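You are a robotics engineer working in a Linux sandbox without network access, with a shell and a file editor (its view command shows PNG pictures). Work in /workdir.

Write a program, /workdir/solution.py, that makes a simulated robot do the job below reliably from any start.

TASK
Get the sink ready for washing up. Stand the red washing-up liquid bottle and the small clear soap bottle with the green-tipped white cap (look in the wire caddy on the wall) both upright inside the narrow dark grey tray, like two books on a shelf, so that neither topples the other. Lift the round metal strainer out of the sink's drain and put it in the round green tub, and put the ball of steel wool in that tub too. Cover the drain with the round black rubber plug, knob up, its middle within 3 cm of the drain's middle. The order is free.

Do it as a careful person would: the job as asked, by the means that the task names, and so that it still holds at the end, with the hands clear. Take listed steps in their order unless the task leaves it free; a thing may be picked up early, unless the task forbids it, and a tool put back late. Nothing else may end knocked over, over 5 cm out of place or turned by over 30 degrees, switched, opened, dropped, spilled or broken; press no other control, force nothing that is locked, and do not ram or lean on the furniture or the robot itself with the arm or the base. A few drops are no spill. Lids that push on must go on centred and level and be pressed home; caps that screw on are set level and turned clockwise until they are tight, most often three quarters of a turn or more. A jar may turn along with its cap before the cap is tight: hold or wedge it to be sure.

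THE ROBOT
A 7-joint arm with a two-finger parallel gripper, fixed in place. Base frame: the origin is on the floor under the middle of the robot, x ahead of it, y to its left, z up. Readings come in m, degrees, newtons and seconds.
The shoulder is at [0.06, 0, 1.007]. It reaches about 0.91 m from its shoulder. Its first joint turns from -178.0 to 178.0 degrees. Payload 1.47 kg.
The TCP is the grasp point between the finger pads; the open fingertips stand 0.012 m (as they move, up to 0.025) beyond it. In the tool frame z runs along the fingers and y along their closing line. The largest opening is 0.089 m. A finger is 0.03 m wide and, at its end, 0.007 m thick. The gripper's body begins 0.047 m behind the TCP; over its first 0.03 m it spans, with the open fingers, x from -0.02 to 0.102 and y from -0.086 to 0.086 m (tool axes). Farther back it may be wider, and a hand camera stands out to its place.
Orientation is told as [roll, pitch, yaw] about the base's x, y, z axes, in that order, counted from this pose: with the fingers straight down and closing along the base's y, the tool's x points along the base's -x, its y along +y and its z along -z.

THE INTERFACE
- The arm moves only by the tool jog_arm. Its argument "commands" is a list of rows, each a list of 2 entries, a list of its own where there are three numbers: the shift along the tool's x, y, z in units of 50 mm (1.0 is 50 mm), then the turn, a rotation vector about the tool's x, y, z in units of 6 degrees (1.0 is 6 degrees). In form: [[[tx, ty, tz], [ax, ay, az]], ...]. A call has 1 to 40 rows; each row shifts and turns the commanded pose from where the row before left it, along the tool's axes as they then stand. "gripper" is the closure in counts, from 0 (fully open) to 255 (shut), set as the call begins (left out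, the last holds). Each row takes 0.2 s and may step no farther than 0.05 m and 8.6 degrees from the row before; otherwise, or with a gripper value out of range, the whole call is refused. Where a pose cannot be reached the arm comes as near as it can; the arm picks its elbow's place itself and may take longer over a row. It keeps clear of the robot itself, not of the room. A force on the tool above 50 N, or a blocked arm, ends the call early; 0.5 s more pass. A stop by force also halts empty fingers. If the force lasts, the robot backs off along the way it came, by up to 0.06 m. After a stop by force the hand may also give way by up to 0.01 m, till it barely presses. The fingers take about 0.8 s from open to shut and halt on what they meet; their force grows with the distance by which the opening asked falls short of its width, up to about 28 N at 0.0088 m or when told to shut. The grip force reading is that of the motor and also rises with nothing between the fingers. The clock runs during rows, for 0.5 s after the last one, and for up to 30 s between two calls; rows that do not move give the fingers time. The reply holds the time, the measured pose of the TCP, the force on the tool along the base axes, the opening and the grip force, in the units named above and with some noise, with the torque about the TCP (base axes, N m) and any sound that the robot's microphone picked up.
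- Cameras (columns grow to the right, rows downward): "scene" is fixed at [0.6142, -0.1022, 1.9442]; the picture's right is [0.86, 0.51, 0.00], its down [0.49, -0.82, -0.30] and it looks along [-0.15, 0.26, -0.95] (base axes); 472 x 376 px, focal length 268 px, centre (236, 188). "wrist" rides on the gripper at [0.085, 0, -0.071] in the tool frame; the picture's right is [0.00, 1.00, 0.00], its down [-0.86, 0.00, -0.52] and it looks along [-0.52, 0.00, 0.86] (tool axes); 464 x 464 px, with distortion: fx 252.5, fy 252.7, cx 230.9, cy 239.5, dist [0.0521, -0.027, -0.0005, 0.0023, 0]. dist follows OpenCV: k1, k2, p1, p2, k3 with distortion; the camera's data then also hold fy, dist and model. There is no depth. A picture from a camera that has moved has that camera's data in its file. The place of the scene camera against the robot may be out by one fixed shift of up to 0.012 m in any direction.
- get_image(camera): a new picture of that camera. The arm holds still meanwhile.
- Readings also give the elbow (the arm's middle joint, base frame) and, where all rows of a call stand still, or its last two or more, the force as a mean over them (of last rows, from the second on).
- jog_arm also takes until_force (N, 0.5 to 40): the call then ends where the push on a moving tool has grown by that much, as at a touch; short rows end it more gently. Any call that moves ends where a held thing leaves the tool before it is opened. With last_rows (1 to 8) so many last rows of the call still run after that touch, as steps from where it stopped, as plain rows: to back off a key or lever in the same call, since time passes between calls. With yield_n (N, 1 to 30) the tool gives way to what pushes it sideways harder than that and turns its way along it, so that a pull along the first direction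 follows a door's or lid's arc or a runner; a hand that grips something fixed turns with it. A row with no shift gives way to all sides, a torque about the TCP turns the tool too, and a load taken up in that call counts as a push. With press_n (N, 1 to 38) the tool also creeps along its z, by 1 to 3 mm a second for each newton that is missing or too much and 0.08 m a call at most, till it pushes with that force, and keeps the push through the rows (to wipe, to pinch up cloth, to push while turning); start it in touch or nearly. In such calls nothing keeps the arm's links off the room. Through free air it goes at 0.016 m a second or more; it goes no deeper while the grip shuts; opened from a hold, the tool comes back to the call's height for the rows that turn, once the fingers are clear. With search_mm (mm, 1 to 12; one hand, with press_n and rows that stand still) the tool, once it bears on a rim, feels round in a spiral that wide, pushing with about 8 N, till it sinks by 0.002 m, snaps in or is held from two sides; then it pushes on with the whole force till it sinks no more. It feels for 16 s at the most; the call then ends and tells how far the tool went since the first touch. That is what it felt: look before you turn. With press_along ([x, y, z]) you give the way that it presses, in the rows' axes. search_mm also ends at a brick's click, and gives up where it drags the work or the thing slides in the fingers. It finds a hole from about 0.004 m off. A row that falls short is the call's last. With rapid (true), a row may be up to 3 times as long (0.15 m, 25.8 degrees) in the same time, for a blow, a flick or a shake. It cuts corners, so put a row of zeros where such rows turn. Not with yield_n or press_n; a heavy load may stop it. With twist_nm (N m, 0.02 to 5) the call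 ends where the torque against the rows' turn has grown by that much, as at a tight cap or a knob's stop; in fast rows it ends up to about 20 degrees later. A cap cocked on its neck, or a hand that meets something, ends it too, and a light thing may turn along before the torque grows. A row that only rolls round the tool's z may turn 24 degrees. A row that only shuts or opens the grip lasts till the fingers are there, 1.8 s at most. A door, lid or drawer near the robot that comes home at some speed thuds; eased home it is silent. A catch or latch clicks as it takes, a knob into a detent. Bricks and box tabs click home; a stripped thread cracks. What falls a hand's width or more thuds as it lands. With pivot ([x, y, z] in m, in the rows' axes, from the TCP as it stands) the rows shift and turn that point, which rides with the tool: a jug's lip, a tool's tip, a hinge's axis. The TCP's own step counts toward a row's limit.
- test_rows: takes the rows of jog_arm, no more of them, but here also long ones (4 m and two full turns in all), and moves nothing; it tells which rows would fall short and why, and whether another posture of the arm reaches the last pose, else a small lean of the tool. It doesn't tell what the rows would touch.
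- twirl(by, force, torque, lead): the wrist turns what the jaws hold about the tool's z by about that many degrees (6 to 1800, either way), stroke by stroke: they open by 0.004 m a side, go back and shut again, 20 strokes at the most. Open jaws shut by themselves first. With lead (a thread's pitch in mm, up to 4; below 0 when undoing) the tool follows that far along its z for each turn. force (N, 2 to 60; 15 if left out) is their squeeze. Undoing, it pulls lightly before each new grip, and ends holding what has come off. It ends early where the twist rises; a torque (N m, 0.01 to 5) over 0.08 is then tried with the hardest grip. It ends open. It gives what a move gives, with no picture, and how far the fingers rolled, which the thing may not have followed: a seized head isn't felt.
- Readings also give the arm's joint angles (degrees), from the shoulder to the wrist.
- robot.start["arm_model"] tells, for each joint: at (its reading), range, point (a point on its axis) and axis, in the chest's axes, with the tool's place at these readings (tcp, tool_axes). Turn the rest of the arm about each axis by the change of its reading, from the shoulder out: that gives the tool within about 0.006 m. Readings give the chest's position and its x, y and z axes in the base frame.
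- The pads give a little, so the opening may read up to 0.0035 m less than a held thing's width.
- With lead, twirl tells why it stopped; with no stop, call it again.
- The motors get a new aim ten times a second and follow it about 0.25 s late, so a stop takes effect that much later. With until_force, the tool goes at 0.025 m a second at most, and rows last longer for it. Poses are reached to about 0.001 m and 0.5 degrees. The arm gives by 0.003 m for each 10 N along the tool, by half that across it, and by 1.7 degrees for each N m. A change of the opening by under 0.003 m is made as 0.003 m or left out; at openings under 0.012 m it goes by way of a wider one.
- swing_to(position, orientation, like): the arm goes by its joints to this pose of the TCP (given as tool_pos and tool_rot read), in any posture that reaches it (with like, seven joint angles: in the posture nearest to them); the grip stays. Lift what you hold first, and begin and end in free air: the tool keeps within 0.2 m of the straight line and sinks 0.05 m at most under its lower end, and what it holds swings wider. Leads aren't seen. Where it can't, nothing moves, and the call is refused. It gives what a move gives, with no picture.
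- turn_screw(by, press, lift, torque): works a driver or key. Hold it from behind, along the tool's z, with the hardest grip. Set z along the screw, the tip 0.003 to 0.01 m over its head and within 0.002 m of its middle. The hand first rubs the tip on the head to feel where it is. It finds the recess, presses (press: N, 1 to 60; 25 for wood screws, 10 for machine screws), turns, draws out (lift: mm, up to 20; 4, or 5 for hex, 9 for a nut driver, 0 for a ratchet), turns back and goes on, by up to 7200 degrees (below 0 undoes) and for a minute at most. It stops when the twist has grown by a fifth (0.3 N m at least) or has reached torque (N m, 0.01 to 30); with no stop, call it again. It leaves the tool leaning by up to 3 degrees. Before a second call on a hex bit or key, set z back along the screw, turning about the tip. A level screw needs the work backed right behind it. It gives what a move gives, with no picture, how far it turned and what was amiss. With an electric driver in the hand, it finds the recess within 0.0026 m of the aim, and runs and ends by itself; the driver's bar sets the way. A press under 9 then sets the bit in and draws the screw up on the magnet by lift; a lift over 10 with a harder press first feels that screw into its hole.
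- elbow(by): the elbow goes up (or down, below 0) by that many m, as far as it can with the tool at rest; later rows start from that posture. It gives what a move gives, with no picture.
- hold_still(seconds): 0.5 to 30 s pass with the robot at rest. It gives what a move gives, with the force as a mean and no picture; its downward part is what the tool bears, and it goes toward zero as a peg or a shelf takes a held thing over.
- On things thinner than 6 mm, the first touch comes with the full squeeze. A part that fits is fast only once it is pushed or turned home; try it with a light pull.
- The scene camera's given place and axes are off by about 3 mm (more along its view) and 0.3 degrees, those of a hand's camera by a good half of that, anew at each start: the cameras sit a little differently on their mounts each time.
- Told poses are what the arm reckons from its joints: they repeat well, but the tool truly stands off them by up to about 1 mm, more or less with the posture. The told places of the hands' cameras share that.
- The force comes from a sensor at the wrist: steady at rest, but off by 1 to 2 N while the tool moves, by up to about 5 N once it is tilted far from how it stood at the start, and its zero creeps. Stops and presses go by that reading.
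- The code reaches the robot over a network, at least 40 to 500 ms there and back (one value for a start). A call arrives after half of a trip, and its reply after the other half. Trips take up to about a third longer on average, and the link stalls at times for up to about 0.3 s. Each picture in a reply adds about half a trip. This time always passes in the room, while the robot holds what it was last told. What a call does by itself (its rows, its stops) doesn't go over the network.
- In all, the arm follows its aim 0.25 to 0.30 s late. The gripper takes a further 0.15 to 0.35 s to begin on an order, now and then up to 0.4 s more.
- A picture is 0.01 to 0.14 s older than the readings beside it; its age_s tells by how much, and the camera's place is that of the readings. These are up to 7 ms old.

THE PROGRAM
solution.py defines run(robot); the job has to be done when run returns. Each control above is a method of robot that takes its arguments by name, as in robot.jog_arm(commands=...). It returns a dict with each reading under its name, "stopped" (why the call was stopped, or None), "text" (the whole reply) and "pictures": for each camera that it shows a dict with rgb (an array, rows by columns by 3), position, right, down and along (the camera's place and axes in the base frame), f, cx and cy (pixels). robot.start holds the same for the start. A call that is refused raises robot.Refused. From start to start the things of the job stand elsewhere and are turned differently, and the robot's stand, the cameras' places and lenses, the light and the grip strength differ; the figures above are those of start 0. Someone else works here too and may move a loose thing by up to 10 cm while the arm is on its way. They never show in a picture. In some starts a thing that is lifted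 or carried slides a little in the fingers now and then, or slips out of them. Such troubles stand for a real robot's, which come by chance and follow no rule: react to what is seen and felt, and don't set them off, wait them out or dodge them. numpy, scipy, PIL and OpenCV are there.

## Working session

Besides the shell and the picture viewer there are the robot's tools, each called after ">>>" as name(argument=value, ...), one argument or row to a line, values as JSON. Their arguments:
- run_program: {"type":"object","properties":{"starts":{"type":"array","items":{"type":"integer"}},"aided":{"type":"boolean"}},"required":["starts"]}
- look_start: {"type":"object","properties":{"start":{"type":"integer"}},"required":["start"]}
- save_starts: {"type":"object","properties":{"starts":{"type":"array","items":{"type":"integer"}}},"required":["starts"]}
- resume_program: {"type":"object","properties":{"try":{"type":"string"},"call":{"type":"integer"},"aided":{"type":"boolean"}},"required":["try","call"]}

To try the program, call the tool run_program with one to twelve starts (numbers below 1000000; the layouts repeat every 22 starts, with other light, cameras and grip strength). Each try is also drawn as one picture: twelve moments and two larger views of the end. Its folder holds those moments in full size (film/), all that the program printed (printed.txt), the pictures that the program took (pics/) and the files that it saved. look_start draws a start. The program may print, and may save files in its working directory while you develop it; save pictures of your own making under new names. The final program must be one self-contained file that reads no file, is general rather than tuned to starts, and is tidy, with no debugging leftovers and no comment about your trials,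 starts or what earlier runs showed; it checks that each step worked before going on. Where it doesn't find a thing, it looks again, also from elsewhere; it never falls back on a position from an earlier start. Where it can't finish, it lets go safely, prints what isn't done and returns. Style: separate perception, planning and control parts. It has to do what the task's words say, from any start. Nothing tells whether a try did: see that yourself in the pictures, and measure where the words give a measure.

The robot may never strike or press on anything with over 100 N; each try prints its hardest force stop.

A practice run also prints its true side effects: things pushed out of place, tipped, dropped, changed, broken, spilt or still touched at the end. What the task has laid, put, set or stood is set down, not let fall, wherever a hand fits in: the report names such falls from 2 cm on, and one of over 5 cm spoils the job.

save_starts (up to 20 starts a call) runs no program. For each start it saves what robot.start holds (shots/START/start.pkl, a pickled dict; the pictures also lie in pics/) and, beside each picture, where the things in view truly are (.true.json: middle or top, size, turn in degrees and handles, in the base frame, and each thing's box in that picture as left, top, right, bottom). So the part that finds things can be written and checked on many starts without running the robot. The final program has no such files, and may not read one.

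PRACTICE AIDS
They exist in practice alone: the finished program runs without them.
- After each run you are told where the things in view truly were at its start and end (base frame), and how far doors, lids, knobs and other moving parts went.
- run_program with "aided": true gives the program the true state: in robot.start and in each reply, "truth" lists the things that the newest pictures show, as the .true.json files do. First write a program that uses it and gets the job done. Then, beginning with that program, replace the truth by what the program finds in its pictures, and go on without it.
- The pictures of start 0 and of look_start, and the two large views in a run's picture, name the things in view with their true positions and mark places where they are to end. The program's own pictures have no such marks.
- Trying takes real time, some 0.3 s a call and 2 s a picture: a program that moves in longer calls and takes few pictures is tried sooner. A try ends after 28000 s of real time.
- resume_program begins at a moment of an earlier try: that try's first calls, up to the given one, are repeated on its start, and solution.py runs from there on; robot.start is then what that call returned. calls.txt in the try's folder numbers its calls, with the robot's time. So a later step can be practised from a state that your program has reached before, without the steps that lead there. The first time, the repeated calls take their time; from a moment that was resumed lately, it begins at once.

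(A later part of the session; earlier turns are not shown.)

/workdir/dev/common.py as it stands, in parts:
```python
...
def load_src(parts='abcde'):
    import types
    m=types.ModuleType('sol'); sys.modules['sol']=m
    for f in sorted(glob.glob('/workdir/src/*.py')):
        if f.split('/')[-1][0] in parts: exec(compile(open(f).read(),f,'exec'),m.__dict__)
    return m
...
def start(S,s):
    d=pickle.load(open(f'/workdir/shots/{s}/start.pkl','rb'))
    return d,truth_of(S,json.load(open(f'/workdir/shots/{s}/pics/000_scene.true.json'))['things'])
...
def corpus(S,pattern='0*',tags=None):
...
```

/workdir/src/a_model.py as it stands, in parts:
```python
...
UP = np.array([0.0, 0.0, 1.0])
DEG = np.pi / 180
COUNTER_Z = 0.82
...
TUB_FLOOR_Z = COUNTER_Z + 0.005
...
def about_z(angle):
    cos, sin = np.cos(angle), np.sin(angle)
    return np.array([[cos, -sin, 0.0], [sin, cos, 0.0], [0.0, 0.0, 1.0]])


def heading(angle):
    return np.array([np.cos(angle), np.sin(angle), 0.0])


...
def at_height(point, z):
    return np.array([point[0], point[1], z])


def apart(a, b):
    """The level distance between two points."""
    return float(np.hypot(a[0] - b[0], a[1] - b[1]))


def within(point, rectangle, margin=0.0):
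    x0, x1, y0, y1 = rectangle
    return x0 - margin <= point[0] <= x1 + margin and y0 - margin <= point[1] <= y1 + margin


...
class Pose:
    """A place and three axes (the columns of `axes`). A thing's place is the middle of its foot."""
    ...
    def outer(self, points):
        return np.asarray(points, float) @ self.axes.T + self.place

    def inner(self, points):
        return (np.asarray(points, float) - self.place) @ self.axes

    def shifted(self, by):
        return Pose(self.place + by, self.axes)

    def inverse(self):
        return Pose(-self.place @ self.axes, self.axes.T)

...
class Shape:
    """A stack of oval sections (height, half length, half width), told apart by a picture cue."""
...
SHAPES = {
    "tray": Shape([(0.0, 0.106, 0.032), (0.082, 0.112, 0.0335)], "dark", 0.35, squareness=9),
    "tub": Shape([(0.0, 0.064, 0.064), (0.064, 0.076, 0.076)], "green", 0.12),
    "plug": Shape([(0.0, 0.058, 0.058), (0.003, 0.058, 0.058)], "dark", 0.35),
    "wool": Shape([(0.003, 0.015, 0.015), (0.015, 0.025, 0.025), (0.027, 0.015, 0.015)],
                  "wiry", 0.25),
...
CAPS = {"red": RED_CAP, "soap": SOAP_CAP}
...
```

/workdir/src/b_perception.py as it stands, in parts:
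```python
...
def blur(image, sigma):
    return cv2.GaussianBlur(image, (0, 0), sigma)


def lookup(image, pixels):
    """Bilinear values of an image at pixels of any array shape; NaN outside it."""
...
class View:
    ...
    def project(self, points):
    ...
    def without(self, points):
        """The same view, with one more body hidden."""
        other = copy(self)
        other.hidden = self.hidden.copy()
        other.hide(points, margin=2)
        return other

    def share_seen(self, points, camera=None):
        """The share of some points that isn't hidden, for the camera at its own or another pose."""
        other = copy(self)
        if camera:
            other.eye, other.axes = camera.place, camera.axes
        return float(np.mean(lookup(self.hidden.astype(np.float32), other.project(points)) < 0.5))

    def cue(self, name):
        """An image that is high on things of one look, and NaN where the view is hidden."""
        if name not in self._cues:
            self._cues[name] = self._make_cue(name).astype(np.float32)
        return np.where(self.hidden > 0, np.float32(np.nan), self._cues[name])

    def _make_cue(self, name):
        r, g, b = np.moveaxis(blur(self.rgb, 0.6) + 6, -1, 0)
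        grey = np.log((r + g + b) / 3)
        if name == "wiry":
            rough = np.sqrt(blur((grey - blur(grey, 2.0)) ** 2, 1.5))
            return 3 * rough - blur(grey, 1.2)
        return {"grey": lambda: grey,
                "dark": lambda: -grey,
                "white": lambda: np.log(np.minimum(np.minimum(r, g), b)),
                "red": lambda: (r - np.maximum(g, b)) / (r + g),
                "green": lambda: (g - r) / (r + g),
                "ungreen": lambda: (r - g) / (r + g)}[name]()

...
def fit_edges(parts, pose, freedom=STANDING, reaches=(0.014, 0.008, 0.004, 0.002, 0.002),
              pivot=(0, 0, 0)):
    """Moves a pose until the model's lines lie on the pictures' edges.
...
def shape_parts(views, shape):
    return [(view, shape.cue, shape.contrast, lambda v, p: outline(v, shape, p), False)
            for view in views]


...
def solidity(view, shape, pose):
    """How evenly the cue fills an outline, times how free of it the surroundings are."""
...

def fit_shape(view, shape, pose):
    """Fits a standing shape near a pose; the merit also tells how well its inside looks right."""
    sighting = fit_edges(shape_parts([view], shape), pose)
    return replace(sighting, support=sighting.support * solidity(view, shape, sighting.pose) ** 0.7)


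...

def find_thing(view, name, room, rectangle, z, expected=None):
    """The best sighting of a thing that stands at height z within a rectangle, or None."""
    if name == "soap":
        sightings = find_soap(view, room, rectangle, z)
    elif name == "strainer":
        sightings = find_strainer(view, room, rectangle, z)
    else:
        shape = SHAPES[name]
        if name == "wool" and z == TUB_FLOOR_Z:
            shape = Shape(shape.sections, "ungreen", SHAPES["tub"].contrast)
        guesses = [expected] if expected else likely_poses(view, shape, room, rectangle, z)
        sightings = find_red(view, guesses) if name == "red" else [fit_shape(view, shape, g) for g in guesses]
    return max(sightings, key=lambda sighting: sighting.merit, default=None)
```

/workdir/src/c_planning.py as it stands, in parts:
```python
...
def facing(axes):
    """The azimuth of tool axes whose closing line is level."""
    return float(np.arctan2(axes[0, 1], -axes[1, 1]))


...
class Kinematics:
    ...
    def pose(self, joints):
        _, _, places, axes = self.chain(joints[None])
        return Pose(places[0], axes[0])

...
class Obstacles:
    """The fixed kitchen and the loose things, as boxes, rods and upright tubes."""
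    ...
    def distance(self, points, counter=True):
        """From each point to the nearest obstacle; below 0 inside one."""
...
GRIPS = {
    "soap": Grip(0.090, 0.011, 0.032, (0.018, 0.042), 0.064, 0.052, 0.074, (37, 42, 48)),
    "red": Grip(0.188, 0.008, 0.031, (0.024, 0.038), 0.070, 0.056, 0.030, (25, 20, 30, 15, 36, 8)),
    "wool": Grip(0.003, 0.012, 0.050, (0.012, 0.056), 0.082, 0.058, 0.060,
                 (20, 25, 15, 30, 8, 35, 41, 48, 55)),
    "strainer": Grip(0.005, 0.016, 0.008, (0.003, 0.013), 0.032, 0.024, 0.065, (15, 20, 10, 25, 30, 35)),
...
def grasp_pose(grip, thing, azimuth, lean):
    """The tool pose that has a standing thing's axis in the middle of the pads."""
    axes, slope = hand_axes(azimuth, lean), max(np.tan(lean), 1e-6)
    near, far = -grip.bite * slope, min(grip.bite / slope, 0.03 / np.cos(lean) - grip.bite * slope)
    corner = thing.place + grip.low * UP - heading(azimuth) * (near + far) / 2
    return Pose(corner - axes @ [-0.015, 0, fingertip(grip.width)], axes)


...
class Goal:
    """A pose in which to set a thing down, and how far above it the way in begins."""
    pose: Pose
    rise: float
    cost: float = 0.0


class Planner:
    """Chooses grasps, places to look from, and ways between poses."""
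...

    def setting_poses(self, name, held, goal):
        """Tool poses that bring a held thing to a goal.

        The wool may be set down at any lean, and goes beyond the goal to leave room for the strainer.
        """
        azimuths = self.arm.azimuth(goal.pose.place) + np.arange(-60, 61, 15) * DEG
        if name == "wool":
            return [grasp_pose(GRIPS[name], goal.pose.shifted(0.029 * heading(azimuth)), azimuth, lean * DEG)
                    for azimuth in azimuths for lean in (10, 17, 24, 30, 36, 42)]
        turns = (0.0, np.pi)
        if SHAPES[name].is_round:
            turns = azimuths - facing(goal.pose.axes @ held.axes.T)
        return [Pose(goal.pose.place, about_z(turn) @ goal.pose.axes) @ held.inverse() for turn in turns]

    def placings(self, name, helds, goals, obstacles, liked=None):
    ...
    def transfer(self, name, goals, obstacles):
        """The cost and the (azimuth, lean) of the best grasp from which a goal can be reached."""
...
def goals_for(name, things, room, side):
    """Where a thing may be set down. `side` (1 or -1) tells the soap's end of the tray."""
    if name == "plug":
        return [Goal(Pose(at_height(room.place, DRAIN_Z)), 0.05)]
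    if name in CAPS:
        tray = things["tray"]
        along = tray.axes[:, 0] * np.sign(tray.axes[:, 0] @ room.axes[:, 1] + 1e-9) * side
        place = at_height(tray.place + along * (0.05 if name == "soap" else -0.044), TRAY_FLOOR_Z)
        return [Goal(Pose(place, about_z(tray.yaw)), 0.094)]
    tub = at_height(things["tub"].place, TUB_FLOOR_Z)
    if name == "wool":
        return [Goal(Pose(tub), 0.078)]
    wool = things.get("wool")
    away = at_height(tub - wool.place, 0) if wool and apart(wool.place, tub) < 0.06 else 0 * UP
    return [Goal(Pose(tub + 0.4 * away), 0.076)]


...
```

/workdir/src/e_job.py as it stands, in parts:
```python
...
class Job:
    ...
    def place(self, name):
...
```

View /workdir/view/a.png

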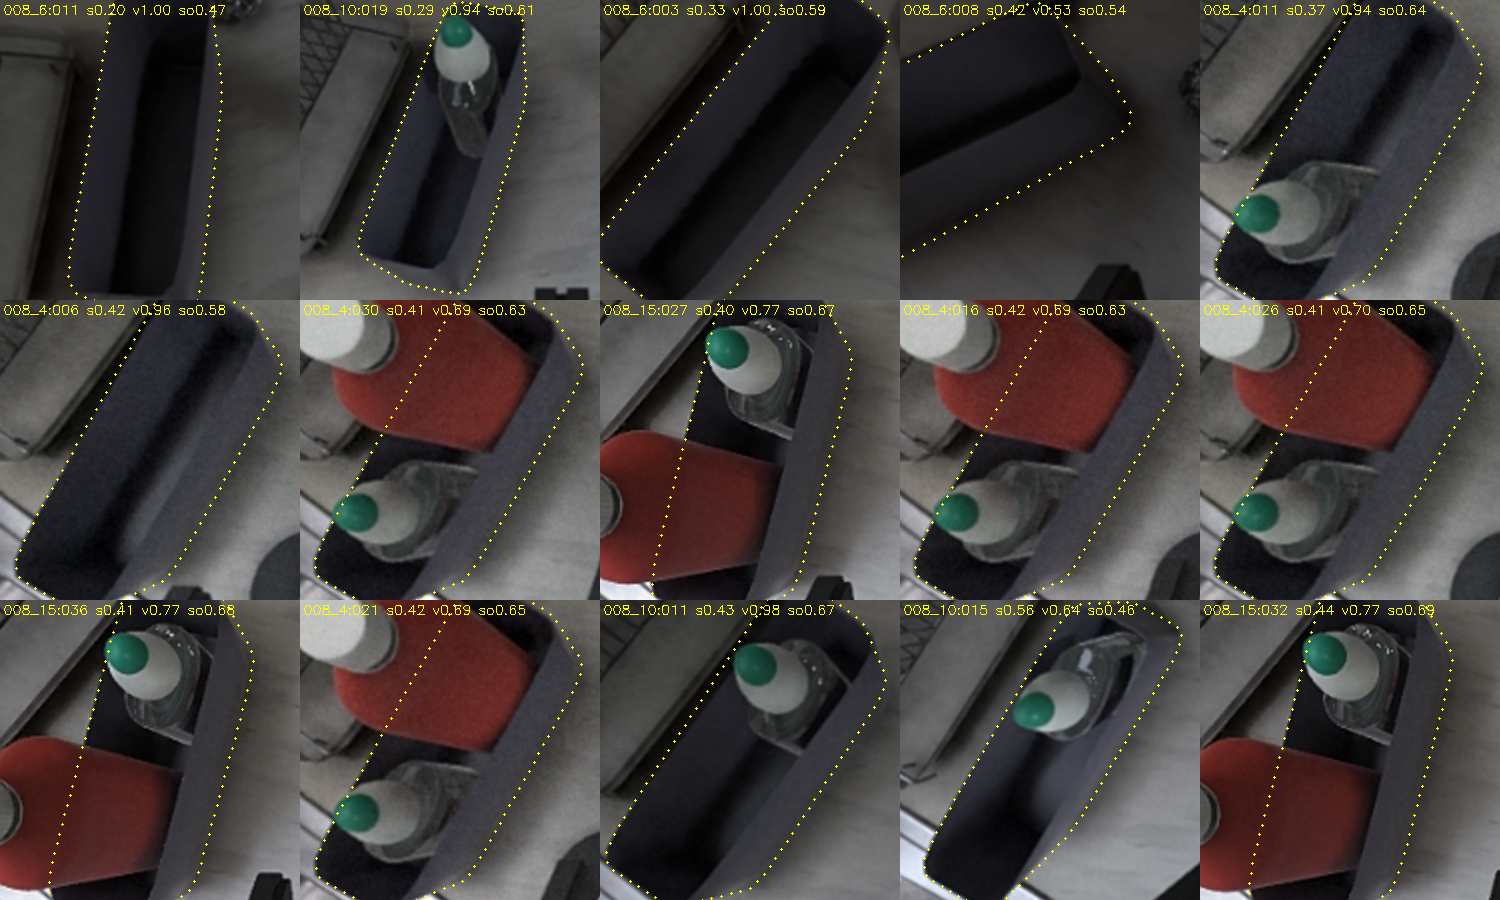

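```bash
cd /workdir/dev && cat > e4.py <<'E'
from common import *
import collections
S=load_src('abc')
R=[r for r in corpus(S,'008*') if 'tray' in r['T']]
for k,c in ((0,0.35),(0,0.22),(2,0.35),(3,0.35),(3,0.28),(5,0.35),(5,0.45)):
    res=collections.defaultdict(list); rng=np.random.default_rng(0)
    for r in R:
        T=r['T']; v=r['view']; sh=S.SHAPES['tray']; sh.cue='slate'; sh.contrast=c
        rr,g,b=np.moveaxis(S.blur(v.rgb,0.6)+6,-1,0); tint=S.blur(np.log(b/g),0.8)
        v._cues['slate']=(-np.log((rr+g+b)/3)+k*np.clip(tint,-0.15,0.2)).astype(np.float32)
        t=S.Pose(S.at_height(T['tray'].place,0.82),T['tray'].axes)
        for o in S.CAPS:
            if o in T and not (r['load'] and r['load'].name==o): v=v.without(T[o].outer(np.vstack([S.SHAPES[o].points,S.CAPS[o].points])))
        way=t.place+[0,0,sh.height]-v.eye
        if v.share_seen(t.outer(sh.rings[-1]))<0.45 or np.linalg.norm(way)>0.55 or -way[2]<0.7*np.linalg.norm(way): continue
        g=S.Pose(S.at_height(t.place+rng.normal(0,0.003,3),0.82),S.about_z(t.yaw+rng.normal(0,0.03)))
        s=S.fit_shape(v,sh,g)
        res['line' if 'line_up' in r['tag'] else 'other'].append((s.merit,S.apart(s.pose.place,t.place)*1000,abs(t.inner(s.pose.place)[1])*1000))
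    print(k,c,*['| %s n%d merit %s err %s across %s'%(n,len(a),np.percentile(np.array(a)[:,0],[0,10,50]).round(2),np.percentile(np.array(a)[:,1],[50,90,100]).round(1),np.percentile(np.array(a)[:,2],[50,90,100]).round(1)) for n,a in res.items()])
E
python3 e4.py
```

```text
0 0.35 | other n57 merit [0.12 0.28 0.46] err [ 3.   5.5 13.5] across [ 1.5  5.5 13.3] | line n21 merit [0.44 0.64 0.84] err [2.6 3.3 5.4] across [1.2 2.7 3.7]
0 0.22 | other n57 merit [0.18 0.31 0.45] err [ 2.9  4.8 13.4] across [ 1.4  4.3 13.2] | line n21 merit [0.54 0.66 0.77] err [2.6 3.3 5.4] across [1.2 2.7 3.8]
2 0.35 | other n57 merit [0.22 0.34 0.5 ] err [ 2.9  4.5 12. ] across [ 1.4  4.1 11.6] | line n21 merit [0.64 0.76 0.88] err [2.6 3.2 5.4] across [1.1 2.7 3.9]
3 0.35 | other n57 merit [0.27 0.39 0.51] err [2.9 4.9 7.4] across [1.4 4.2 7.2] | line n21 merit [0.68 0.79 0.89] err [2.7 3.9 5.6] across [1.1 2.8 3.9]
3 0.28 | other n57 merit [0.3 0.4 0.5] err [2.9 4.7 7.5] across [1.4 4.3 7.3] | line n21 merit [0.72 0.76 0.87] err [2.6 3.1 5.4] across [1.1 2.8 3.9]
5 0.35 | other n57 merit [0.29 0.46 0.57] err [2.8 4.2 8.3] across [1.8 3.5 7.9] | line n21 merit [0.74 0.81 0.89] err [2.8 4.1 5.5] across [1.1 2.8 4. ]
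5 0.45 | other n57 merit [0.28 0.43 0.55] err [2.9 4.2 7.5] across [1.7 3.5 7.2] | line n21 merit [0.68 0.82 0.88] err [2.8 4.1 5.6] across [1.1 2.8 4.1]
```

```bash
cd /workdir/dev && sed -i 's/^for k,c in .*/k,c=5,0.35\nfor secs in ([(0.0,0.106,0.032)],[(0.0,0.104,0.029)],[(0.0,0.102,0.027)],[(0.0,0.1,0.025)],[(0.0,0.098,0.022),(0.01,0.104,0.029)],[(0.0,0.106,0.027)]):\n    S.SHAPES["tray"]=S.Shape(secs+[(0.082, 0.112, 0.0335)],"slate",c,squareness=9)/; s/print(k,c,/print(secs,/' e4.py && python3 e4.py
```

```text
[(0.0, 0.106, 0.032)] | other n57 merit [0.29 0.46 0.57] err [2.8 4.2 8.3] across [1.8 3.5 7.9] | line n21 merit [0.74 0.81 0.89] err [2.8 4.1 5.5] across [1.1 2.8 4. ]
[(0.0, 0.104, 0.029)] | other n57 merit [0.37 0.46 0.62] err [2.6 4.1 8.9] across [1.3 3.2 8.7] | line n21 merit [0.74 0.81 0.87] err [2.6 3.3 5.5] across [1.1 2.8 3.2]
[(0.0, 0.102, 0.027)] | other n57 merit [0.39 0.51 0.62] err [2.3 4.  7.4] across [1.2 2.9 7.2] | line n21 merit [0.74 0.83 0.87] err [2.6 3.3 5.5] across [1.1 2.8 3.2]
[(0.0, 0.1, 0.025)] | other n57 merit [0.36 0.55 0.62] err [2.7 3.6 7.5] across [1.2 2.9 5.7] | line n21 merit [0.74 0.83 0.87] err [2.6 3.3 5.5] across [1.1 2.8 3.2]
[(0.0, 0.098, 0.022), (0.01, 0.104, 0.029)] | other n57 merit [0.43 0.49 0.6 ] err [2.7 4.4 8.2] across [1.3 3.9 8. ] | line n21 merit [0.74 0.81 0.87] err [2.6 3.3 5.5] across [1.1 2.8 3.2]
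[(0.0, 0.106, 0.027)] | other n57 merit [0.39 0.47 0.6 ] err [2.6 4.4 7.5] across [1.3 3.2 7.3] | line n21 merit [0.74 0.83 0.87] err [2.6 3.3 5.5] across [1.1 2.8 3.2]
```

```bash
cd /workdir && python3 - <<'E'
import re
p='src/a_model.py'; s=open(p).read()
s=s.replace('Shape([(0.0, 0.106, 0.032), (0.082, 0.112, 0.0335)], "dark", 0.35, squareness=9)','Shape([(0.0, 0.101, 0.026), (0.082, 0.112, 0.0335)], "slate", 0.35, squareness=9)')
open(p,'w').write(s)
p='src/b_perception.py'; s=open(p).read()
s=s.replace('''                "dark": lambda: -grey,
''','''                "dark": lambda: -grey,
                "slate": lambda: 5 * np.clip(blur(np.log(b / g), 0.8), -0.15, 0.2) - grey,
''')
open(p,'w').write(s)
E
cd dev; cat t4.py; python3 t4.py 2>&1 | tail -45 | cut -c1-170; python3 e3.py '00[78]*' plug release,search,hover,survey
```

```text
from common import *
S=load_src('ab')
for s in range(40):
    d,T=start(S,s); v=S.View(d['pictures']['scene']); t0=time.time()
    r=S.find_room(v); e=T['drain'].inner(r.pose.place)*1000
    line='%2d room %4.0f %4.0f %4.1f s%.2f|'%(s,e[0],e[1],np.degrees(r.pose.yaw-T['drain'].yaw),r.support)
    t1=time.time()
    for n in ['tray','tub','plug','red','wool']:
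        sh=S.SHAPES[n]
        c=[S.fit_edges(S.shape_parts([v],sh),p) for p in S.likely_poses(v,sh,r.pose,S.WORKTOP,0.82)]
        c.sort(key=lambda x:-x.merit)
        if not c: line+=' %s NONE'%n; continue
        line+=' %s %3.0f %s%.2f/%.2f'%(n,1000*S.apart(c[0].pose.place,T[n].place),'' if sh.is_round else '%3.0fd '%np.degrees(S.wrap(c[0].pose.yaw-T[n].yaw,np.pi)),c[0].merit,max([x.merit for x in c if S.apart(x.pose.place,c[0].pose.place)>0.02]+[0]))
    print(line,'%.1f %.1f'%(t1-t0,time.time()-t1))
 0 room   -3   20  0.1 s0.90| tray  10   1d 1.00/0.78 tub  11 1.00/0.00 plug  11 0.99/0.32 red  10  -1d 1.00/0.24 wool  12 1.00/0.71 0.9 0.7
 1 room  -16   12  0.4 s0.92| tray  13   1d 1.00/0.77 tub   9 1.00/0.00 plug  14 1.00/0.47 red  13  -3d 0.91/0.30 wool 337 1.00/0.84 0.7 0.7
 2 room    2   21 -0.1 s0.80| tray  11   0d 1.00/0.45 tub  12 1.00/0.16 plug  12 1.00/0.38 red  11  -3d 0.90/0.31 wool  14 1.00/0.61 0.8 0.7
 3 room   -1    5  0.2 s0.95| tray   5   1d 1.00/0.68 tub   5 1.00/0.00 plug   6 1.00/0.49 red   7   2d 0.91/0.48 wool 354 1.00/0.93 0.8 0.7
 4 room    4   13  0.5 s0.88| tray   7  -0d 1.00/0.74 tub  10 1.00/0.00 plug   8 1.00/0.38 red   7  -0d 1.00/0.43 wool  12 1.00/0.54 0.8 0.7
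 5 room  -16    2  0.6 s0.87| tray  12   1d 1.00/0.72 tub   9 1.00/0.00 plug  11 1.00/0.49 red  20  -4d 0.56/0.34 wool 406 1.00/1.00 0.8 0.7
 6 room  -15   -2  0.3 s0.86| tray  12   0d 0.90/0.69 tub  10 0.73/0.36 plug  14 1.00/0.41 red  15  -7d 0.67/0.51 wool  12 0.90/0.56 0.8 0.7
 7 room   -9   10 -0.1 s0.84| tray   8   1d 1.00/0.46 tub   4 1.00/0.00 plug   8 1.00/0.36 red   4  -9d 0.61/0.53 wool   7 1.00/0.78 0.8 0.7
 8 room   -5    1  0.0 s0.79| tray   7   1d 1.00/0.50 tub   6 0.97/0.00 plug   7 1.00/0.39 red  12   7d 0.83/0.47 wool   9 1.00/0.55 0.7 0.7
 9 room    3   12  0.3 s0.80| tray   4   0d 1.00/0.41 tub   7 1.00/0.16 plug   6 1.00/0.54 red   3  -9d 0.86/0.27 wool   7 1.00/0.76 0.8 0.7
10 room  -12    3 -0.1 s0.79| tray  11   0d 1.00/0.82 tub  11 1.00/0.20 plug  15 0.84/0.36 red  19  17d 0.74/0.62 wool  13 0.99/0.68 0.8 0.7
11 room  -14   -5  0.3 s0.79| tray  11  -0d 1.00/0.72 tub  10 1.00/0.00 plug  12 1.00/0.35 red  12  -0d 0.87/0.32 wool  12 1.00/0.53 0.8 0.7
12 room  -11   -8 -0.0 s0.84| tray  13  -1d 0.77/0.50 tub  10 0.78/0.00 plug  13 1.00/0.40 red  16   6d 0.81/0.53 wool  12 0.96/0.73 0.8 0.7
13 room  -14    6  0.3 s0.72| tray  12  -0d 1.00/0.44 tub  11 1.00/0.00 plug  16 0.90/0.37 red  17 -14d 0.83/0.42 wool  13 1.00/0.59 0.8 0.7
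14 room   -6   -1  0.3 s0.78| tray   3   0d 1.00/0.63 tub   3 0.79/0.00 plug   5 1.00/0.32 red   5   5d 0.88/0.42 wool   4 0.91/0.38 0.8 0.7
15 room  -19   16  0.3 s0.95| tray  16   1d 1.00/0.58 tub  14 1.00/0.00 plug  18 1.00/0.49 red  17  -8d 0.53/0.35 wool  15 0.88/0.69 0.7 0.7
16 room   -0   -9  0.1 s0.84| tray   7   0d 1.00/0.42 tub   7 0.81/0.09 plug   8 1.00/0.58 red  10  -6d 0.87/0.53 wool   8 1.00/0.91 0.7 0.7
17 room    5    9  0.3 s0.87| tray   6   0d 1.00/0.43 tub   7 1.00/0.00 plug   8 1.00/0.39 red  10  -2d 0.93/0.28 wool   8 1.00/0.72 0.8 0.7
18 room  -14  -10 -0.5 s0.76| tray  18  -0d 1.00/0.35 tub  20 0.79/0.00 plug  19 1.00/0.34 red  24  -3d 0.82/0.52 wool  21 1.00/0.76 0.8 0.7
19 room  -11   10  0.4 s0.85| tray  12   0d 0.72/0.53 tub  14 0.74/0.00 plug  14 1.00/0.44 red  13  -7d 0.86/0.40 wool  14 1.00/0.85 0.8 0.8
20 room    5   11  0.0 s0.78| tray   6  -0d 1.00/0.68 tub   6 1.00/0.20 plug   7 1.00/0.40 red   3   6d 0.86/0.46 wool   6 1.00/0.56 0.8 0.7
21 room   15   21 -0.1 s0.79| tray  19   0d 1.00/0.83 tub  18 1.00/0.00 plug  21 1.00/0.39 red  23 -26d 0.60/0.29 wool  20 1.00/0.62 0.8 0.8
22 room   -7   -0  0.1 s0.92| tray  12   1d 1.00/0.82 tub  12 1.00/0.00 plug   9 0.94/0.39 red  11  -6d 0.65/0.21 wool  10 0.85/0.59 0.8 0.8
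23 room   -5   -1 -0.0 s0.87| tray   6   0d 1.00/0.66 tub   5 0.76/0.00 plug   7 1.00/0.40 red   8  -2d 0.73/0.35 wool   5 1.00/0.70 0.8 0.8
24 room    5    5  0.3 s0.86| tray   7  -0d 1.00/0.30 tub   9 0.86/0.17 plug   7 1.00/0.32 red   6  -6d 0.77/0.39 wool   7 0.99/0.81 0.8 0.7
25 room  -18   22  0.4 s0.93| tray  16   1d 1.00/0.73 tub  16 0.92/0.22 plug  18 1.00/0.45 red  17   8d 0.86/0.40 wool  17 1.00/0.92 0.7 0.7
26 room   -0  -16 -0.2 s0.87| tray  15  -1d 1.00/0.63 tub  14 1.00/0.00 plug  12 1.00/0.46 red  14   1d 0.99/0.65 wool  14 1.00/0.38 0.8 0.7
27 room   12   -1 -0.2 s0.91| tray  10   1d 1.00/0.70 tub  10 0.63/0.44 plug  10 1.00/0.67 red   9   1d 0.81/0.47 wool  10 0.99/0.77 0.7 0.7
28 room  -14   14  0.4 s0.92| tray  10   0d 1.00/0.67 tub   7 1.00/0.00 plug  11 1.00/0.37 red  13  -8d 0.62/0.40 wool  11 1.00/0.59 0.8 0.7
29 room   -4   18  0.3 s0.84| tray  17   1d 1.00/0.48 tub  17 1.00/0.20 plug  18 1.00/0.45 red  16  -5d 0.74/0.35 wool  19 1.00/0.82 0.8 0.7
30 room   11   20  0.1 s0.80| tray  14   0d 1.00/0.78 tub  19 1.00/0.18 plug  17 1.00/0.43 red  15  -3d 0.87/0.46 wool  19 0.88/0.51 0.7 0.7
31 room    1    1  0.1 s0.86| tray   8   1d 1.00/0.63 tub   8 0.82/0.00 plug   7 0.90/0.45 red   9   7d 0.84/0.21 wool   8 0.99/0.47 0.8 0.7
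32 room   -5    9 -0.1 s0.81| tray   6   0d 1.00/0.77 tub   5 1.00/0.16 plug   5 0.82/0.52 red   7  19d 0.73/0.30 wool   5 1.00/1.00 0.7 0.7
33 room   -4    1 -0.2 s0.88| tray   7  -1d 1.00/0.67 tub   8 0.78/0.00 plug   8 1.00/0.37 red   7   1d 0.88/0.26 wool   8 1.00/0.67 0.8 0.7
34 room  -13   24  0.2 s0.84| tray  16  -1d 0.92/0.40 tub  16 1.00/0.00 plug  17 1.00/0.52 red  17   9d 0.94/0.24 wool  18 1.00/0.94 0.8 0.7
35 room    1   -3 -0.1 s0.92| tray   2  -0d 1.00/0.76 tub   2 0.82/0.21 plug   1 1.00/0.41 red   5  -6d 0.84/0.50 wool   3 0.99/0.32 0.8 0.7
36 room    0   21  0.1 s0.84| tray  10  -0d 1.00/0.79 tub  13 1.00/0.00 plug  15 1.00/0.43 red  38  -7d 0.51/0.51 wool  13 0.92/0.69 0.7 0.7
37 room  -10   -7 -0.0 s0.81| tray  11   0d 1.00/0.61 tub  10 1.00/0.00 plug  11 1.00/0.42 red   8   9d 0.60/0.54 wool  10 1.00/0.58 0.7 0.7
38 room   -8   14  0.2 s0.84| tray   5   1d 0.98/0.77 tub   6 0.80/0.00 plug   7 0.99/0.42 red   6  -1d 0.87/0.31 wool   4 1.00/0.59 0.8 0.7
39 room    2    5  0.1 s0.72| tray   6   0d 1.00/0.55 tub   5 1.00/0.17 plug   4 0.67/0.45 red   8  -5d 0.89/0.46 wool   4 1.00/0.88 0.8 0.7
10
```

View /workdir/view/a.png

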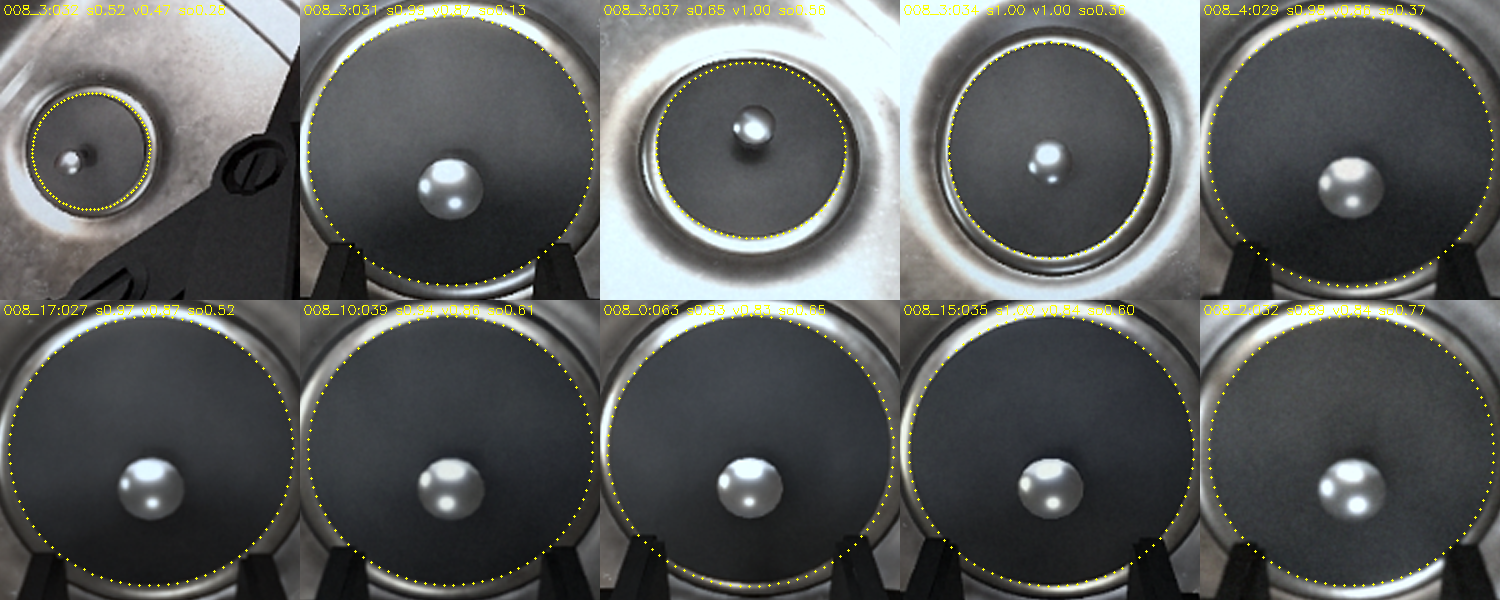

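```bash
cd /workdir && python3 - <<'E'
p='src/b_perception.py'; s=open(p).read()
s=s.replace('''def fit_shape(view, shape, pose):
    """Fits a standing shape near a pose; the merit also tells how well its inside looks right."""
    sighting = fit_edges(shape_parts([view], shape), pose)
    return replace(sighting, support=sighting.support * solidity(view, shape, sighting.pose) ** 0.7)
''','''def plug_likeness(view, pose):
    """How plain a disc of the plug's size is, given that a bright knob stands on its middle."""
    grey, rim = view.cue("grey"), SHAPES["plug"].rings[-1]
    face = lookup(grey, view.project(pose.outer([rim * [k, k, 1] for k in np.arange(0.5, 0.9, 0.075)])))
    knob = lookup(grey, view.project(pose.outer([rim * [k, k, 0] + 0.024 * UP for k in (0.03, 0.07, 0.11)])))
    spread = np.ptp(face, axis=0)
    spread, knob = spread[np.isfinite(spread)], knob[np.isfinite(knob)]
    if min(len(spread), len(knob)) < 12:
        return 0.0
    return float(np.mean(spread < 0.3) * (np.percentile(knob, 90) > np.nanmedian(face) + 0.3))


def fit_shape(view, shape, pose):
    """Fits a standing shape near a pose; the merit also tells how well its inside looks right."""
    sighting = fit_edges(shape_parts([view], shape), pose)
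    looks = solidity(view, shape, sighting.pose) ** 0.7
    if shape is SHAPES["plug"] and pose.place[2] < COUNTER_Z - 0.05:
        looks = plug_likeness(view, sighting.pose)
    return replace(sighting, support=sighting.support * looks)
''')
s=s.replace('''def find_thing(view''','''def tub_contents(view, tub):
    """The middle and the width of all that isn't green inside the tub."""
    step, reach, z = 0.001, 0.08, TUB_FLOOR_Z + 0.02
    plan = view.plan("green", Pose(at_height(tub.place, 0)), (-reach, reach) * 2, z, step)
    x, y = np.meshgrid(*[np.arange(-reach, reach, step)] * 2)
    eye = view.eye - tub.place
    share = (eye[2] - SHAPES["tub"].height) / (view.eye[2] - z)
    inside = np.hypot(eye[0] + share * (x - eye[0]), eye[1] + share * (y - eye[1])) < 0.069
    inside &= (np.hypot(x, y) < 0.07) & np.isfinite(plan)
    if inside.sum() < 1000:
        return tub.place, 0.0
    odd = inside & (plan < 0.5 * np.percentile(plan[inside], 80))
    odd = cv2.morphologyEx(odd.astype(np.uint8), cv2.MORPH_OPEN, np.ones((3, 3), np.uint8))
    if odd.sum() < 100:
        return tub.place, 0.0
    hull = cv2.convexHull(cv2.findNonZero(odd))
    middle = np.array(cv2.minEnclosingCircle(hull)[0]) * step - reach
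    return tub.place + [*middle, 0], 2 * step * np.sqrt(cv2.contourArea(hull) / np.pi)


def find_thing(view''')
open(p,'w').write(s)
E
cd dev; cat > e5.py <<'E'
from common import *
import collections
S=load_src('abc')
res=collections.defaultdict(list)
for r in corpus(S,sys.argv[1]):
    T=r['T']; v=r['view']; room=r['room']; held=r['load'] and r['load'].name
    for o in S.CAPS:
        if o in T and held!=o: v=v.without(T[o].outer(np.vstack([S.SHAPES[o].points,S.CAPS[o].points])))
    d=S.Pose(S.at_height(room.place,S.DRAIN_Z)); way=d.place-v.eye
    if v.share_seen(d.outer(S.SHAPES['plug'].rings[-1]))>0.6 and -way[2]>0.75*np.linalg.norm(way) and held!='plug':
        on='plug' in T and T['plug'].place[2]<0.7
        res['drain',on].append((S.fit_shape(v,S.SHAPES['plug'],d).merit,r['id']))
    if 'tub' in T:
        t=T['tub']; way=t.place-v.eye
        if v.share_seen(t.outer(S.SHAPES['tub'].rings[-1]))>0.6 and -way[2]>0.8*np.linalg.norm(way):
            ins=tuple(n for n in('wool','strainer') if n in T and n!=held and S.apart(T[n].place,t.place)<0.06 and T[n].place[2]>0.8)
            m,w=S.tub_contents(v,t); res['tub',ins].append((w,r['id']))
            if ins==('wool',): res['woolerr',0].append((S.apart(m,T['wool'].place),r['id']))
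for k,a in res.items():
    a.sort(); print(k,len(a),'med %.3f'%a[len(a)//2][0],'lo',*['%.3f(%s)'%x for x in a[:4]],'hi',*['%.3f(%s)'%x for x in a[-4:]])
E
python3 e5.py '008*'
```

```text
('drain', np.False_) 101 med 0.000 lo 0.000(008_0:001) 0.000(008_0:002) 0.000(008_0:004) 0.000(008_0:005) hi 0.024(008_10:007) 0.027(008_2:002) 0.042(008_0:007) 0.053(008_3:007)
('tub', ()) 46 med 0.000 lo 0.000(008_0:006) 0.000(008_0:009) 0.000(008_0:010) 0.000(008_0:011) hi 0.000(008_6:008) 0.000(008_6:012) 0.014(008_2:018) 0.025(008_10:015)
('tub', ('wool',)) 15 med 0.048 lo 0.041(008_4:024) 0.042(008_0:027) 0.046(008_0:021) 0.046(008_2:025) hi 0.052(008_2:022) 0.054(008_4:021) 0.056(008_0:015) 0.058(008_10:028)
('woolerr', 0) 15 med 0.008 lo 0.001(008_4:023) 0.002(008_2:021) 0.003(008_4:021) 0.003(008_2:022) hi 0.015(008_10:028) 0.017(008_4:024) 0.017(008_0:015) 0.017(008_0:027)
('tub', ('wool', 'strainer')) 18 med 0.105 lo 0.072(008_3:036) 0.091(008_3:033) 0.100(008_3:025) 0.101(008_0:028) hi 0.110(008_2:029) 0.110(008_2:033) 0.112(008_4:025) 0.118(008_10:033)
('drain', np.True_) 9 med 0.968 lo 0.645(008_3:037) 0.896(008_2:032) 0.914(008_0:063) 0.943(008_10:039) hi 0.985(008_4:029) 0.994(008_3:031) 1.000(008_15:035) 1.000(008_3:034)
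('tub', ('strainer',)) 6 med 0.099 lo 0.096(008_17:028) 0.096(008_17:024) 0.099(008_15:032) 0.099(008_15:036) hi 0.099(008_15:032) 0.099(008_15:036) 0.100(008_15:031) 0.100(008_17:023)
```

```bash
cd /workdir && grep -h "TRUTH\|SETBACK" runs/008_start17/log.txt | head -8; grep -h "TRUTH" runs/00[78]*/log.txt | cut -c1-150; cd dev; python3 - <<'E'
from common import *
S=load_src('abc')
for s in (15,17):
    d,T=start(S,s); room=T.pop('drain'); P=S.Planner(d)
    print(s,'shoulder',room.inner(P.arm.points[1]),{k:room.inner(p.place)[:2].round(3) for k,p in T.items()})
for r in corpus(S,'008_start17'):
    if 'wool' in r['T']: print(r['id'],r['room'].inner(r['T']['wool'].place),end=';')
E
```

```text
  83.4    TRUTH wool [0.55, -0.61, 0.835] -> [0.581, -0.683, 0.835] yaw -90.0 -88.0 tilt 0
  93.3 SETBACK in pick the fingers missed the wool
  96.5 SETBACK in pick the wool can't be reached
  99.6 SETBACK in pick the wool can't be reached
 102.3 SETBACK in pick the wool can't be reached
 105.1 SETBACK in pick the wool can't be reached
 146.5    TRUTH red [0.52, -0.474, 0.926] -> [0.524, -0.472, 0.925] yaw 94.0 94.0 tilt 0
 191.3    TRUTH strainer [0.337, -0.702, 0.837] -> [0.345, -0.7, 0.837] yaw -163.0 -163.0 tilt 0
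 145.8    TRUTH tub [0.387, -0.686, 0.852] -> [0.392, -0.686, 0.857] yaw -34.0 -34.0 tilt 5
 148.0    TRUTH tub [0.392, -0.686, 0.857] -> [0.401, -0.685, 0.852] yaw -34.0 -34.0 tilt 0
 148.0    TRUTH wool [0.415, -0.693, 0.843] -> [0.421, -0.692, 0.839] yaw -114.0 -116.0 tilt 0
 213.2    TRUTH strainer [0.763, -0.18, 0.866] -> [0.759, -0.178, 0.851] yaw -118.0 -114.0 tilt 33
 181.1    TRUTH wool [0.298, -0.598, 0.846] -> [0.294, -0.587, 0.839] yaw 87.0 91.0 tilt 0
 232.7    TRUTH plug [0.265, -0.287, 0.835] -> [0.286, -0.34, 0.835] yaw 94.0 94.0 tilt 0
 151.6    TRUTH wool [0.502, -0.54, 0.84] -> [0.499, -0.535, 0.835] yaw -75.0 -75.0 tilt 0
 278.6    TRUTH wool [0.505, -0.543, 0.838] -> [0.504, -0.539, 0.835] yaw -74.0 -75.0 tilt 0
  83.4    TRUTH wool [0.55, -0.61, 0.835] -> [0.581, -0.683, 0.835] yaw -90.0 -88.0 tilt 0
 146.5    TRUTH red [0.52, -0.474, 0.926] -> [0.524, -0.472, 0.925] yaw 94.0 94.0 tilt 0
 191.3    TRUTH strainer [0.337, -0.702, 0.837] -> [0.345, -0.7, 0.837] yaw -163.0 -163.0 tilt 0
 139.4    TRUTH wool [0.5, -0.66, 0.835] -> [0.498, -0.665, 0.836] yaw -90.0 -85.0 tilt 5
 201.3    TRUTH wool [0.326, -0.753, 0.839] -> [0.329, -0.759, 0.839] yaw -93.0 -93.0 tilt 0
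 174.2    TRUTH wool [0.3, -0.743, 0.843] -> [0.3, -0.737, 0.839] yaw 17.0 14.0 tilt 0
 220.8    TRUTH strainer [0.289, -0.715, 0.867] -> [0.292, -0.712, 0.851] yaw -147.0 -146.0 tilt 33
 220.8    TRUTH wool [0.3, -0.738, 0.839] -> [0.309, -0.751, 0.839] yaw 14.0 6.0 tilt 0
 237.8    TRUTH plug [0.28, -0.402, 0.835] -> [0.338, -0.394, 0.835] yaw 80.0 81.0 tilt 0
 195.3    TRUTH tub [0.43, -0.689, 0.852] -> [0.432, -0.693, 0.852] yaw -90.0 -90.0 tilt 0
 195.3    TRUTH wool [0.444, -0.718, 0.839] -> [0.451, -0.726, 0.839] yaw -72.0 -75.0 tilt 0
15 shoulder [-0.587  -0.047   1.0071] {'red': array([-0.282, -0.566]), 'tray': array([-0.039, -0.447]), 'soap': array([0.205, 0.066]), 'strainer': array([0., 0.]), 'tub': array([-0.196, -0.748]), 'wool': array([-0.047, -0.657]), 'plug': array([-0.241, -0.374])}
17 shoulder [-0.5369 -0.047   1.007 ] {'red': array([-0.214, -0.591]), 'tray': array([-0.077, -0.477]), 'soap': array([0.198, 0.053]), 'strainer': array([0., 0.]), 'tub': array([-0.26 , -0.751]), 'wool': array([-0.047, -0.657]), 'plug': array([-0.205, -0.438])}
008_17:001 [-0.0549 -0.6658  0.82  ];008_17:002 [-0.0494 -0.6578  0.82  ];008_17:003 [-0.0494 -0.6578  0.82  ];008_17:004 [-0.0494 -0.6578  0.82  ];008_17:005 [-0.0494 -0.6578  0.82  ];008_17:006 [-0.0494 -0.6578  0.82  ];008_17:007 [-0.0494 -0.6578  0.82  ];008_17:008 [-0.0494 -0.6578  0.82  ];008_17:009 [-0.0494 -0.6578  0.82  ];008_17:010 [-0.0494 -0.6578  0.82  ];008_17:011 [-0.0494 -0.6578  0.82  ];008_17:012 [-0.0494 -0.6578  0.82  ];008_17:013 [-0.0187 -0.731   0.82  ];008_17:014 [-0.0187 -0.731   0.82  ];008_17:015 [-0.0187 -0.731   0.82  ];008_17:016 [-0.0187 -0.731   0.82  ];008_17:017 [-0.0187 -0.731   0.82  ];008_17:018 [-0.0187 -0.731   0.82  ];008_17:019 [-0.0187 -0.731   0.82  ];008_17:020 [-0.0187 -0.731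   0.82  ];008_17:021 [-0.0187 -0.731   0.82  ];008_17:022 [-0.0187 -0.731   0.82  ];008_17:023 [-0.0187 -0.731   0.82  ];008_17:024 [-0.0187 -0.731   0.82  ];008_17:025 [-0.0187 -0.731   0.82  ];008_17:026 [-0.0187 -0.731   0.82  ];008_17:027 [-0.0187 -0.731   0.82  ];008_17:028 [-0.0187 -0.731   0.82  ];
```

```bash
cd /workdir && python3 - <<'E'
p='src/c_planning.py'; s=open(p).read()
s=s.replace("(20, 25, 15, 30, 8, 35, 41, 48, 55)),","(20, 25, 15, 30, 8, 35, 41, 48, 55, 62, 68)),")
s=s.replace('''    def setting_poses(self, name, held, goal):
        """Tool poses that bring a held thing to a goal.

        The wool may be set down at any lean, and goes beyond the goal to leave room for the strainer.
        """
        azimuths = self.arm.azimuth(goal.pose.place) + np.arange(-60, 61, 15) * DEG
        if name == "wool":
            return [grasp_pose(GRIPS[name], goal.pose.shifted(0.029 * heading(azimuth)), azimuth, lean * DEG)
                    for azimuth in azimuths for lean in (10, 17, 24, 30, 36, 42)]
        turns = (0.0, np.pi)
        if SHAPES[name].is_round:
            turns = azimuths - facing(goal.pose.axes @ held.axes.T)
        return [Pose(goal.pose.place, about_z(turn) @ goal.pose.axes) @ held.inverse() for turn in turns]
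''','''    def setting_poses(self, name, held, goal):
        """Tool poses that bring a held thing to a goal; the wool may be set down at any lean."""
        azimuths = self.arm.azimuth(goal.pose.place) + np.arange(-60, 61, 15) * DEG
        if name == "wool":
            return [grasp_pose(GRIPS[name], goal.pose.shifted(goal.beyond * heading(azimuth)),
                               azimuth, lean * DEG)
                    for azimuth in azimuths for lean in (10, 17, 24, 30, 36, 42)]
        turns = (0.0, np.pi)
        if SHAPES[name].is_round:
            turns = azimuths - facing(goal.pose.axes @ held.axes.T)
        return [Pose(goal.pose.place, about_z(turn) @ goal.pose.axes) @ held.inverse() for turn in turns]
''')
s=s.replace('''    """A pose in which to set a thing down, and how far above it the way in begins."""
    pose: Pose
    rise: float
    cost: float = 0.0
''','''    """Where a thing is to be set down."""
    pose: Pose
    rise: float             # the way in begins so far above it
    cost: float = 0.0
    beyond: float = 0.0     # the wool goes so much farther, as the hand faces
''')
s=s.replace('''        return [Goal(Pose(tub), 0.078)]
''','''        return [Goal(Pose(tub + high * UP), 0.078 - high, cost + 100 * high, beyond)
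                for beyond, cost in ((0.031, 0), (0.015, 1.5), (0.0, 2.5)) for high in (0, 0.009)]
''')
open(p,'w').write(s)
E
cd dev; cat > mc.py <<'E'
from common import *
from multiprocessing import Pool
import os
S=load_src('abc')
def job(s):
    d,T=start(S,s); room=T.pop('drain'); P=S.Planner(d); rng=np.random.default_rng(s); out=[]
    for n in sys.argv[1].split(','):
        k=0
        while k<int(sys.argv[2]):
            a=rng.uniform(0,7); p=T[n].shifted(rng.uniform(0.05,0.1)*S.heading(a)) if k else T[n]
            q=room.inner(p.place); ob=S.Obstacles(room,T).without(n); sh=S.SHAPES[n]
            if k and (not S.within(q,S.WORKTOP,-0.02) or q[1]>-0.33 or ob.distance(p.outer(np.vstack([sh.points[::3],[[0,0,0.01]]])),counter=False).min()<0.008): 
                if rng.random()<0.01: k+=1
                continue
            k+=1; th=dict(T); th[n]=p; best=[]
            for side in (1,-1):
                t=dict(th); todo=['soap','red','wool','strainer','plug']; cs={}
                for rnd in range(2):
                    for m in list(todo):
                        if m=='strainer' and 'wool' in todo and rnd==0: continue
                        g=S.goals_for(m,t,room,side); c,ang=P.transfer(m,g,S.Obstacles(room,t))
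                        if ang: t[m]=g[0].pose; todo.remove(m); cs[m]=(round(c,1),int(np.degrees(ang[1])))
                best.append((todo,cs))
            if any(b[0] for b in best) or max(c[0] for b in best for c in b[1].values())>float(sys.argv[3]):
                out.append('%2d %s at %.3f %.3f col %.3f %s'%(s,n,q[0],q[1],np.hypot(q[0]-.107,q[1]+.819),[(b[0],{k:(float(v[0]),v[1]) for k,v in b[1].items() if v[0]>float(sys.argv[3])}) for b in best]))
    return out
if __name__=='__main__':
    os.environ['OMP_NUM_THREADS']='1'
    with Pool(os.cpu_count()) as p:
        for o in p.imap(job,range(22)):
            for l in o: print(l[:170],flush=True)
E
nproc; export OMP_NUM_THREADS=1 OPENBLAS_NUM_THREADS=1; time python3 mc.py wool 6 99
```

```text
2
 0 wool at -0.024 -0.610 col 0.246 [(['wool'], {}), ([], {})]
 0 wool at 0.024 -0.713 col 0.135 [(['wool'], {}), (['wool'], {})]
 0 wool at 0.015 -0.707 col 0.145 [(['wool'], {}), (['wool'], {})]
 2 wool at 0.017 -0.609 col 0.228 [(['wool'], {}), (['wool'], {})]
 2 wool at 0.012 -0.633 col 0.209 [(['wool'], {}), ([], {})]
 4 wool at -0.050 -0.714 col 0.189 [(['wool'], {}), (['wool'], {})]
 5 wool at -0.032 -0.828 col 0.139 [(['wool'], {}), (['wool'], {})]
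 5 wool at -0.011 -0.736 col 0.145 [(['wool'], {}), (['wool'], {})]
 5 wool at -0.028 -0.809 col 0.136 [(['wool'], {}), (['wool'], {})]
 6 wool at -0.070 -0.737 col 0.195 [(['wool'], {}), (['wool'], {})]
 6 wool at 0.052 -0.651 col 0.177 [(['wool'], {}), (['wool'], {})]
 7 wool at 0.025 -0.662 col 0.177 [(['wool'], {}), (['wool'], {})]
 9 wool at 0.045 -0.645 col 0.184 [(['wool'], {}), (['wool'], {})]
11 wool at 0.003 -0.624 col 0.221 [(['wool'], {}), (['wool'], {})]
11 wool at 0.008 -0.669 col 0.180 [(['wool'], {}), (['wool'], {})]
11 wool at 0.024 -0.658 col 0.181 [(['wool'], {}), (['wool'], {})]
12 wool at 0.009 -0.637 col 0.207 [(['wool'], {}), ([], {})]
12 wool at -0.048 -0.713 col 0.188 [(['wool'], {}), ([], {})]
12 wool at -0.001 -0.614 col 0.231 [(['wool'], {}), ([], {})]
15 wool at 0.028 -0.633 col 0.202 [(['wool'], {}), (['wool'], {})]
16 wool at 0.028 -0.654 col 0.183 [(['wool'], {}), ([], {})]
17 wool at -0.047 -0.657 col 0.224 [(['wool'], {}), ([], {})]
17 wool at 0.023 -0.598 col 0.237 [(['wool'], {}), ([], {})]
17 wool at 0.029 -0.637 col 0.198 [(['wool'], {}), ([], {})]
18 wool at 0.050 -0.663 col 0.166 [(['wool'], {}), (['wool'], {})]
19 wool at -0.019 -0.742 col 0.148 [(['wool'], {}), (['wool'], {})]
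19 wool at -0.065 -0.751 col 0.185 [(['wool'], {}), (['wool'], {})]
21 wool at 0.019 -0.609 col 0.227 [(['wool'], {}), (['wool'], {})]
21 wool at 0.012 -0.618 col 0.222 [(['wool'], {}), (['wool'], {})]
real	2m38.344s
user	5m2.285s
sys	0m5.154s
```

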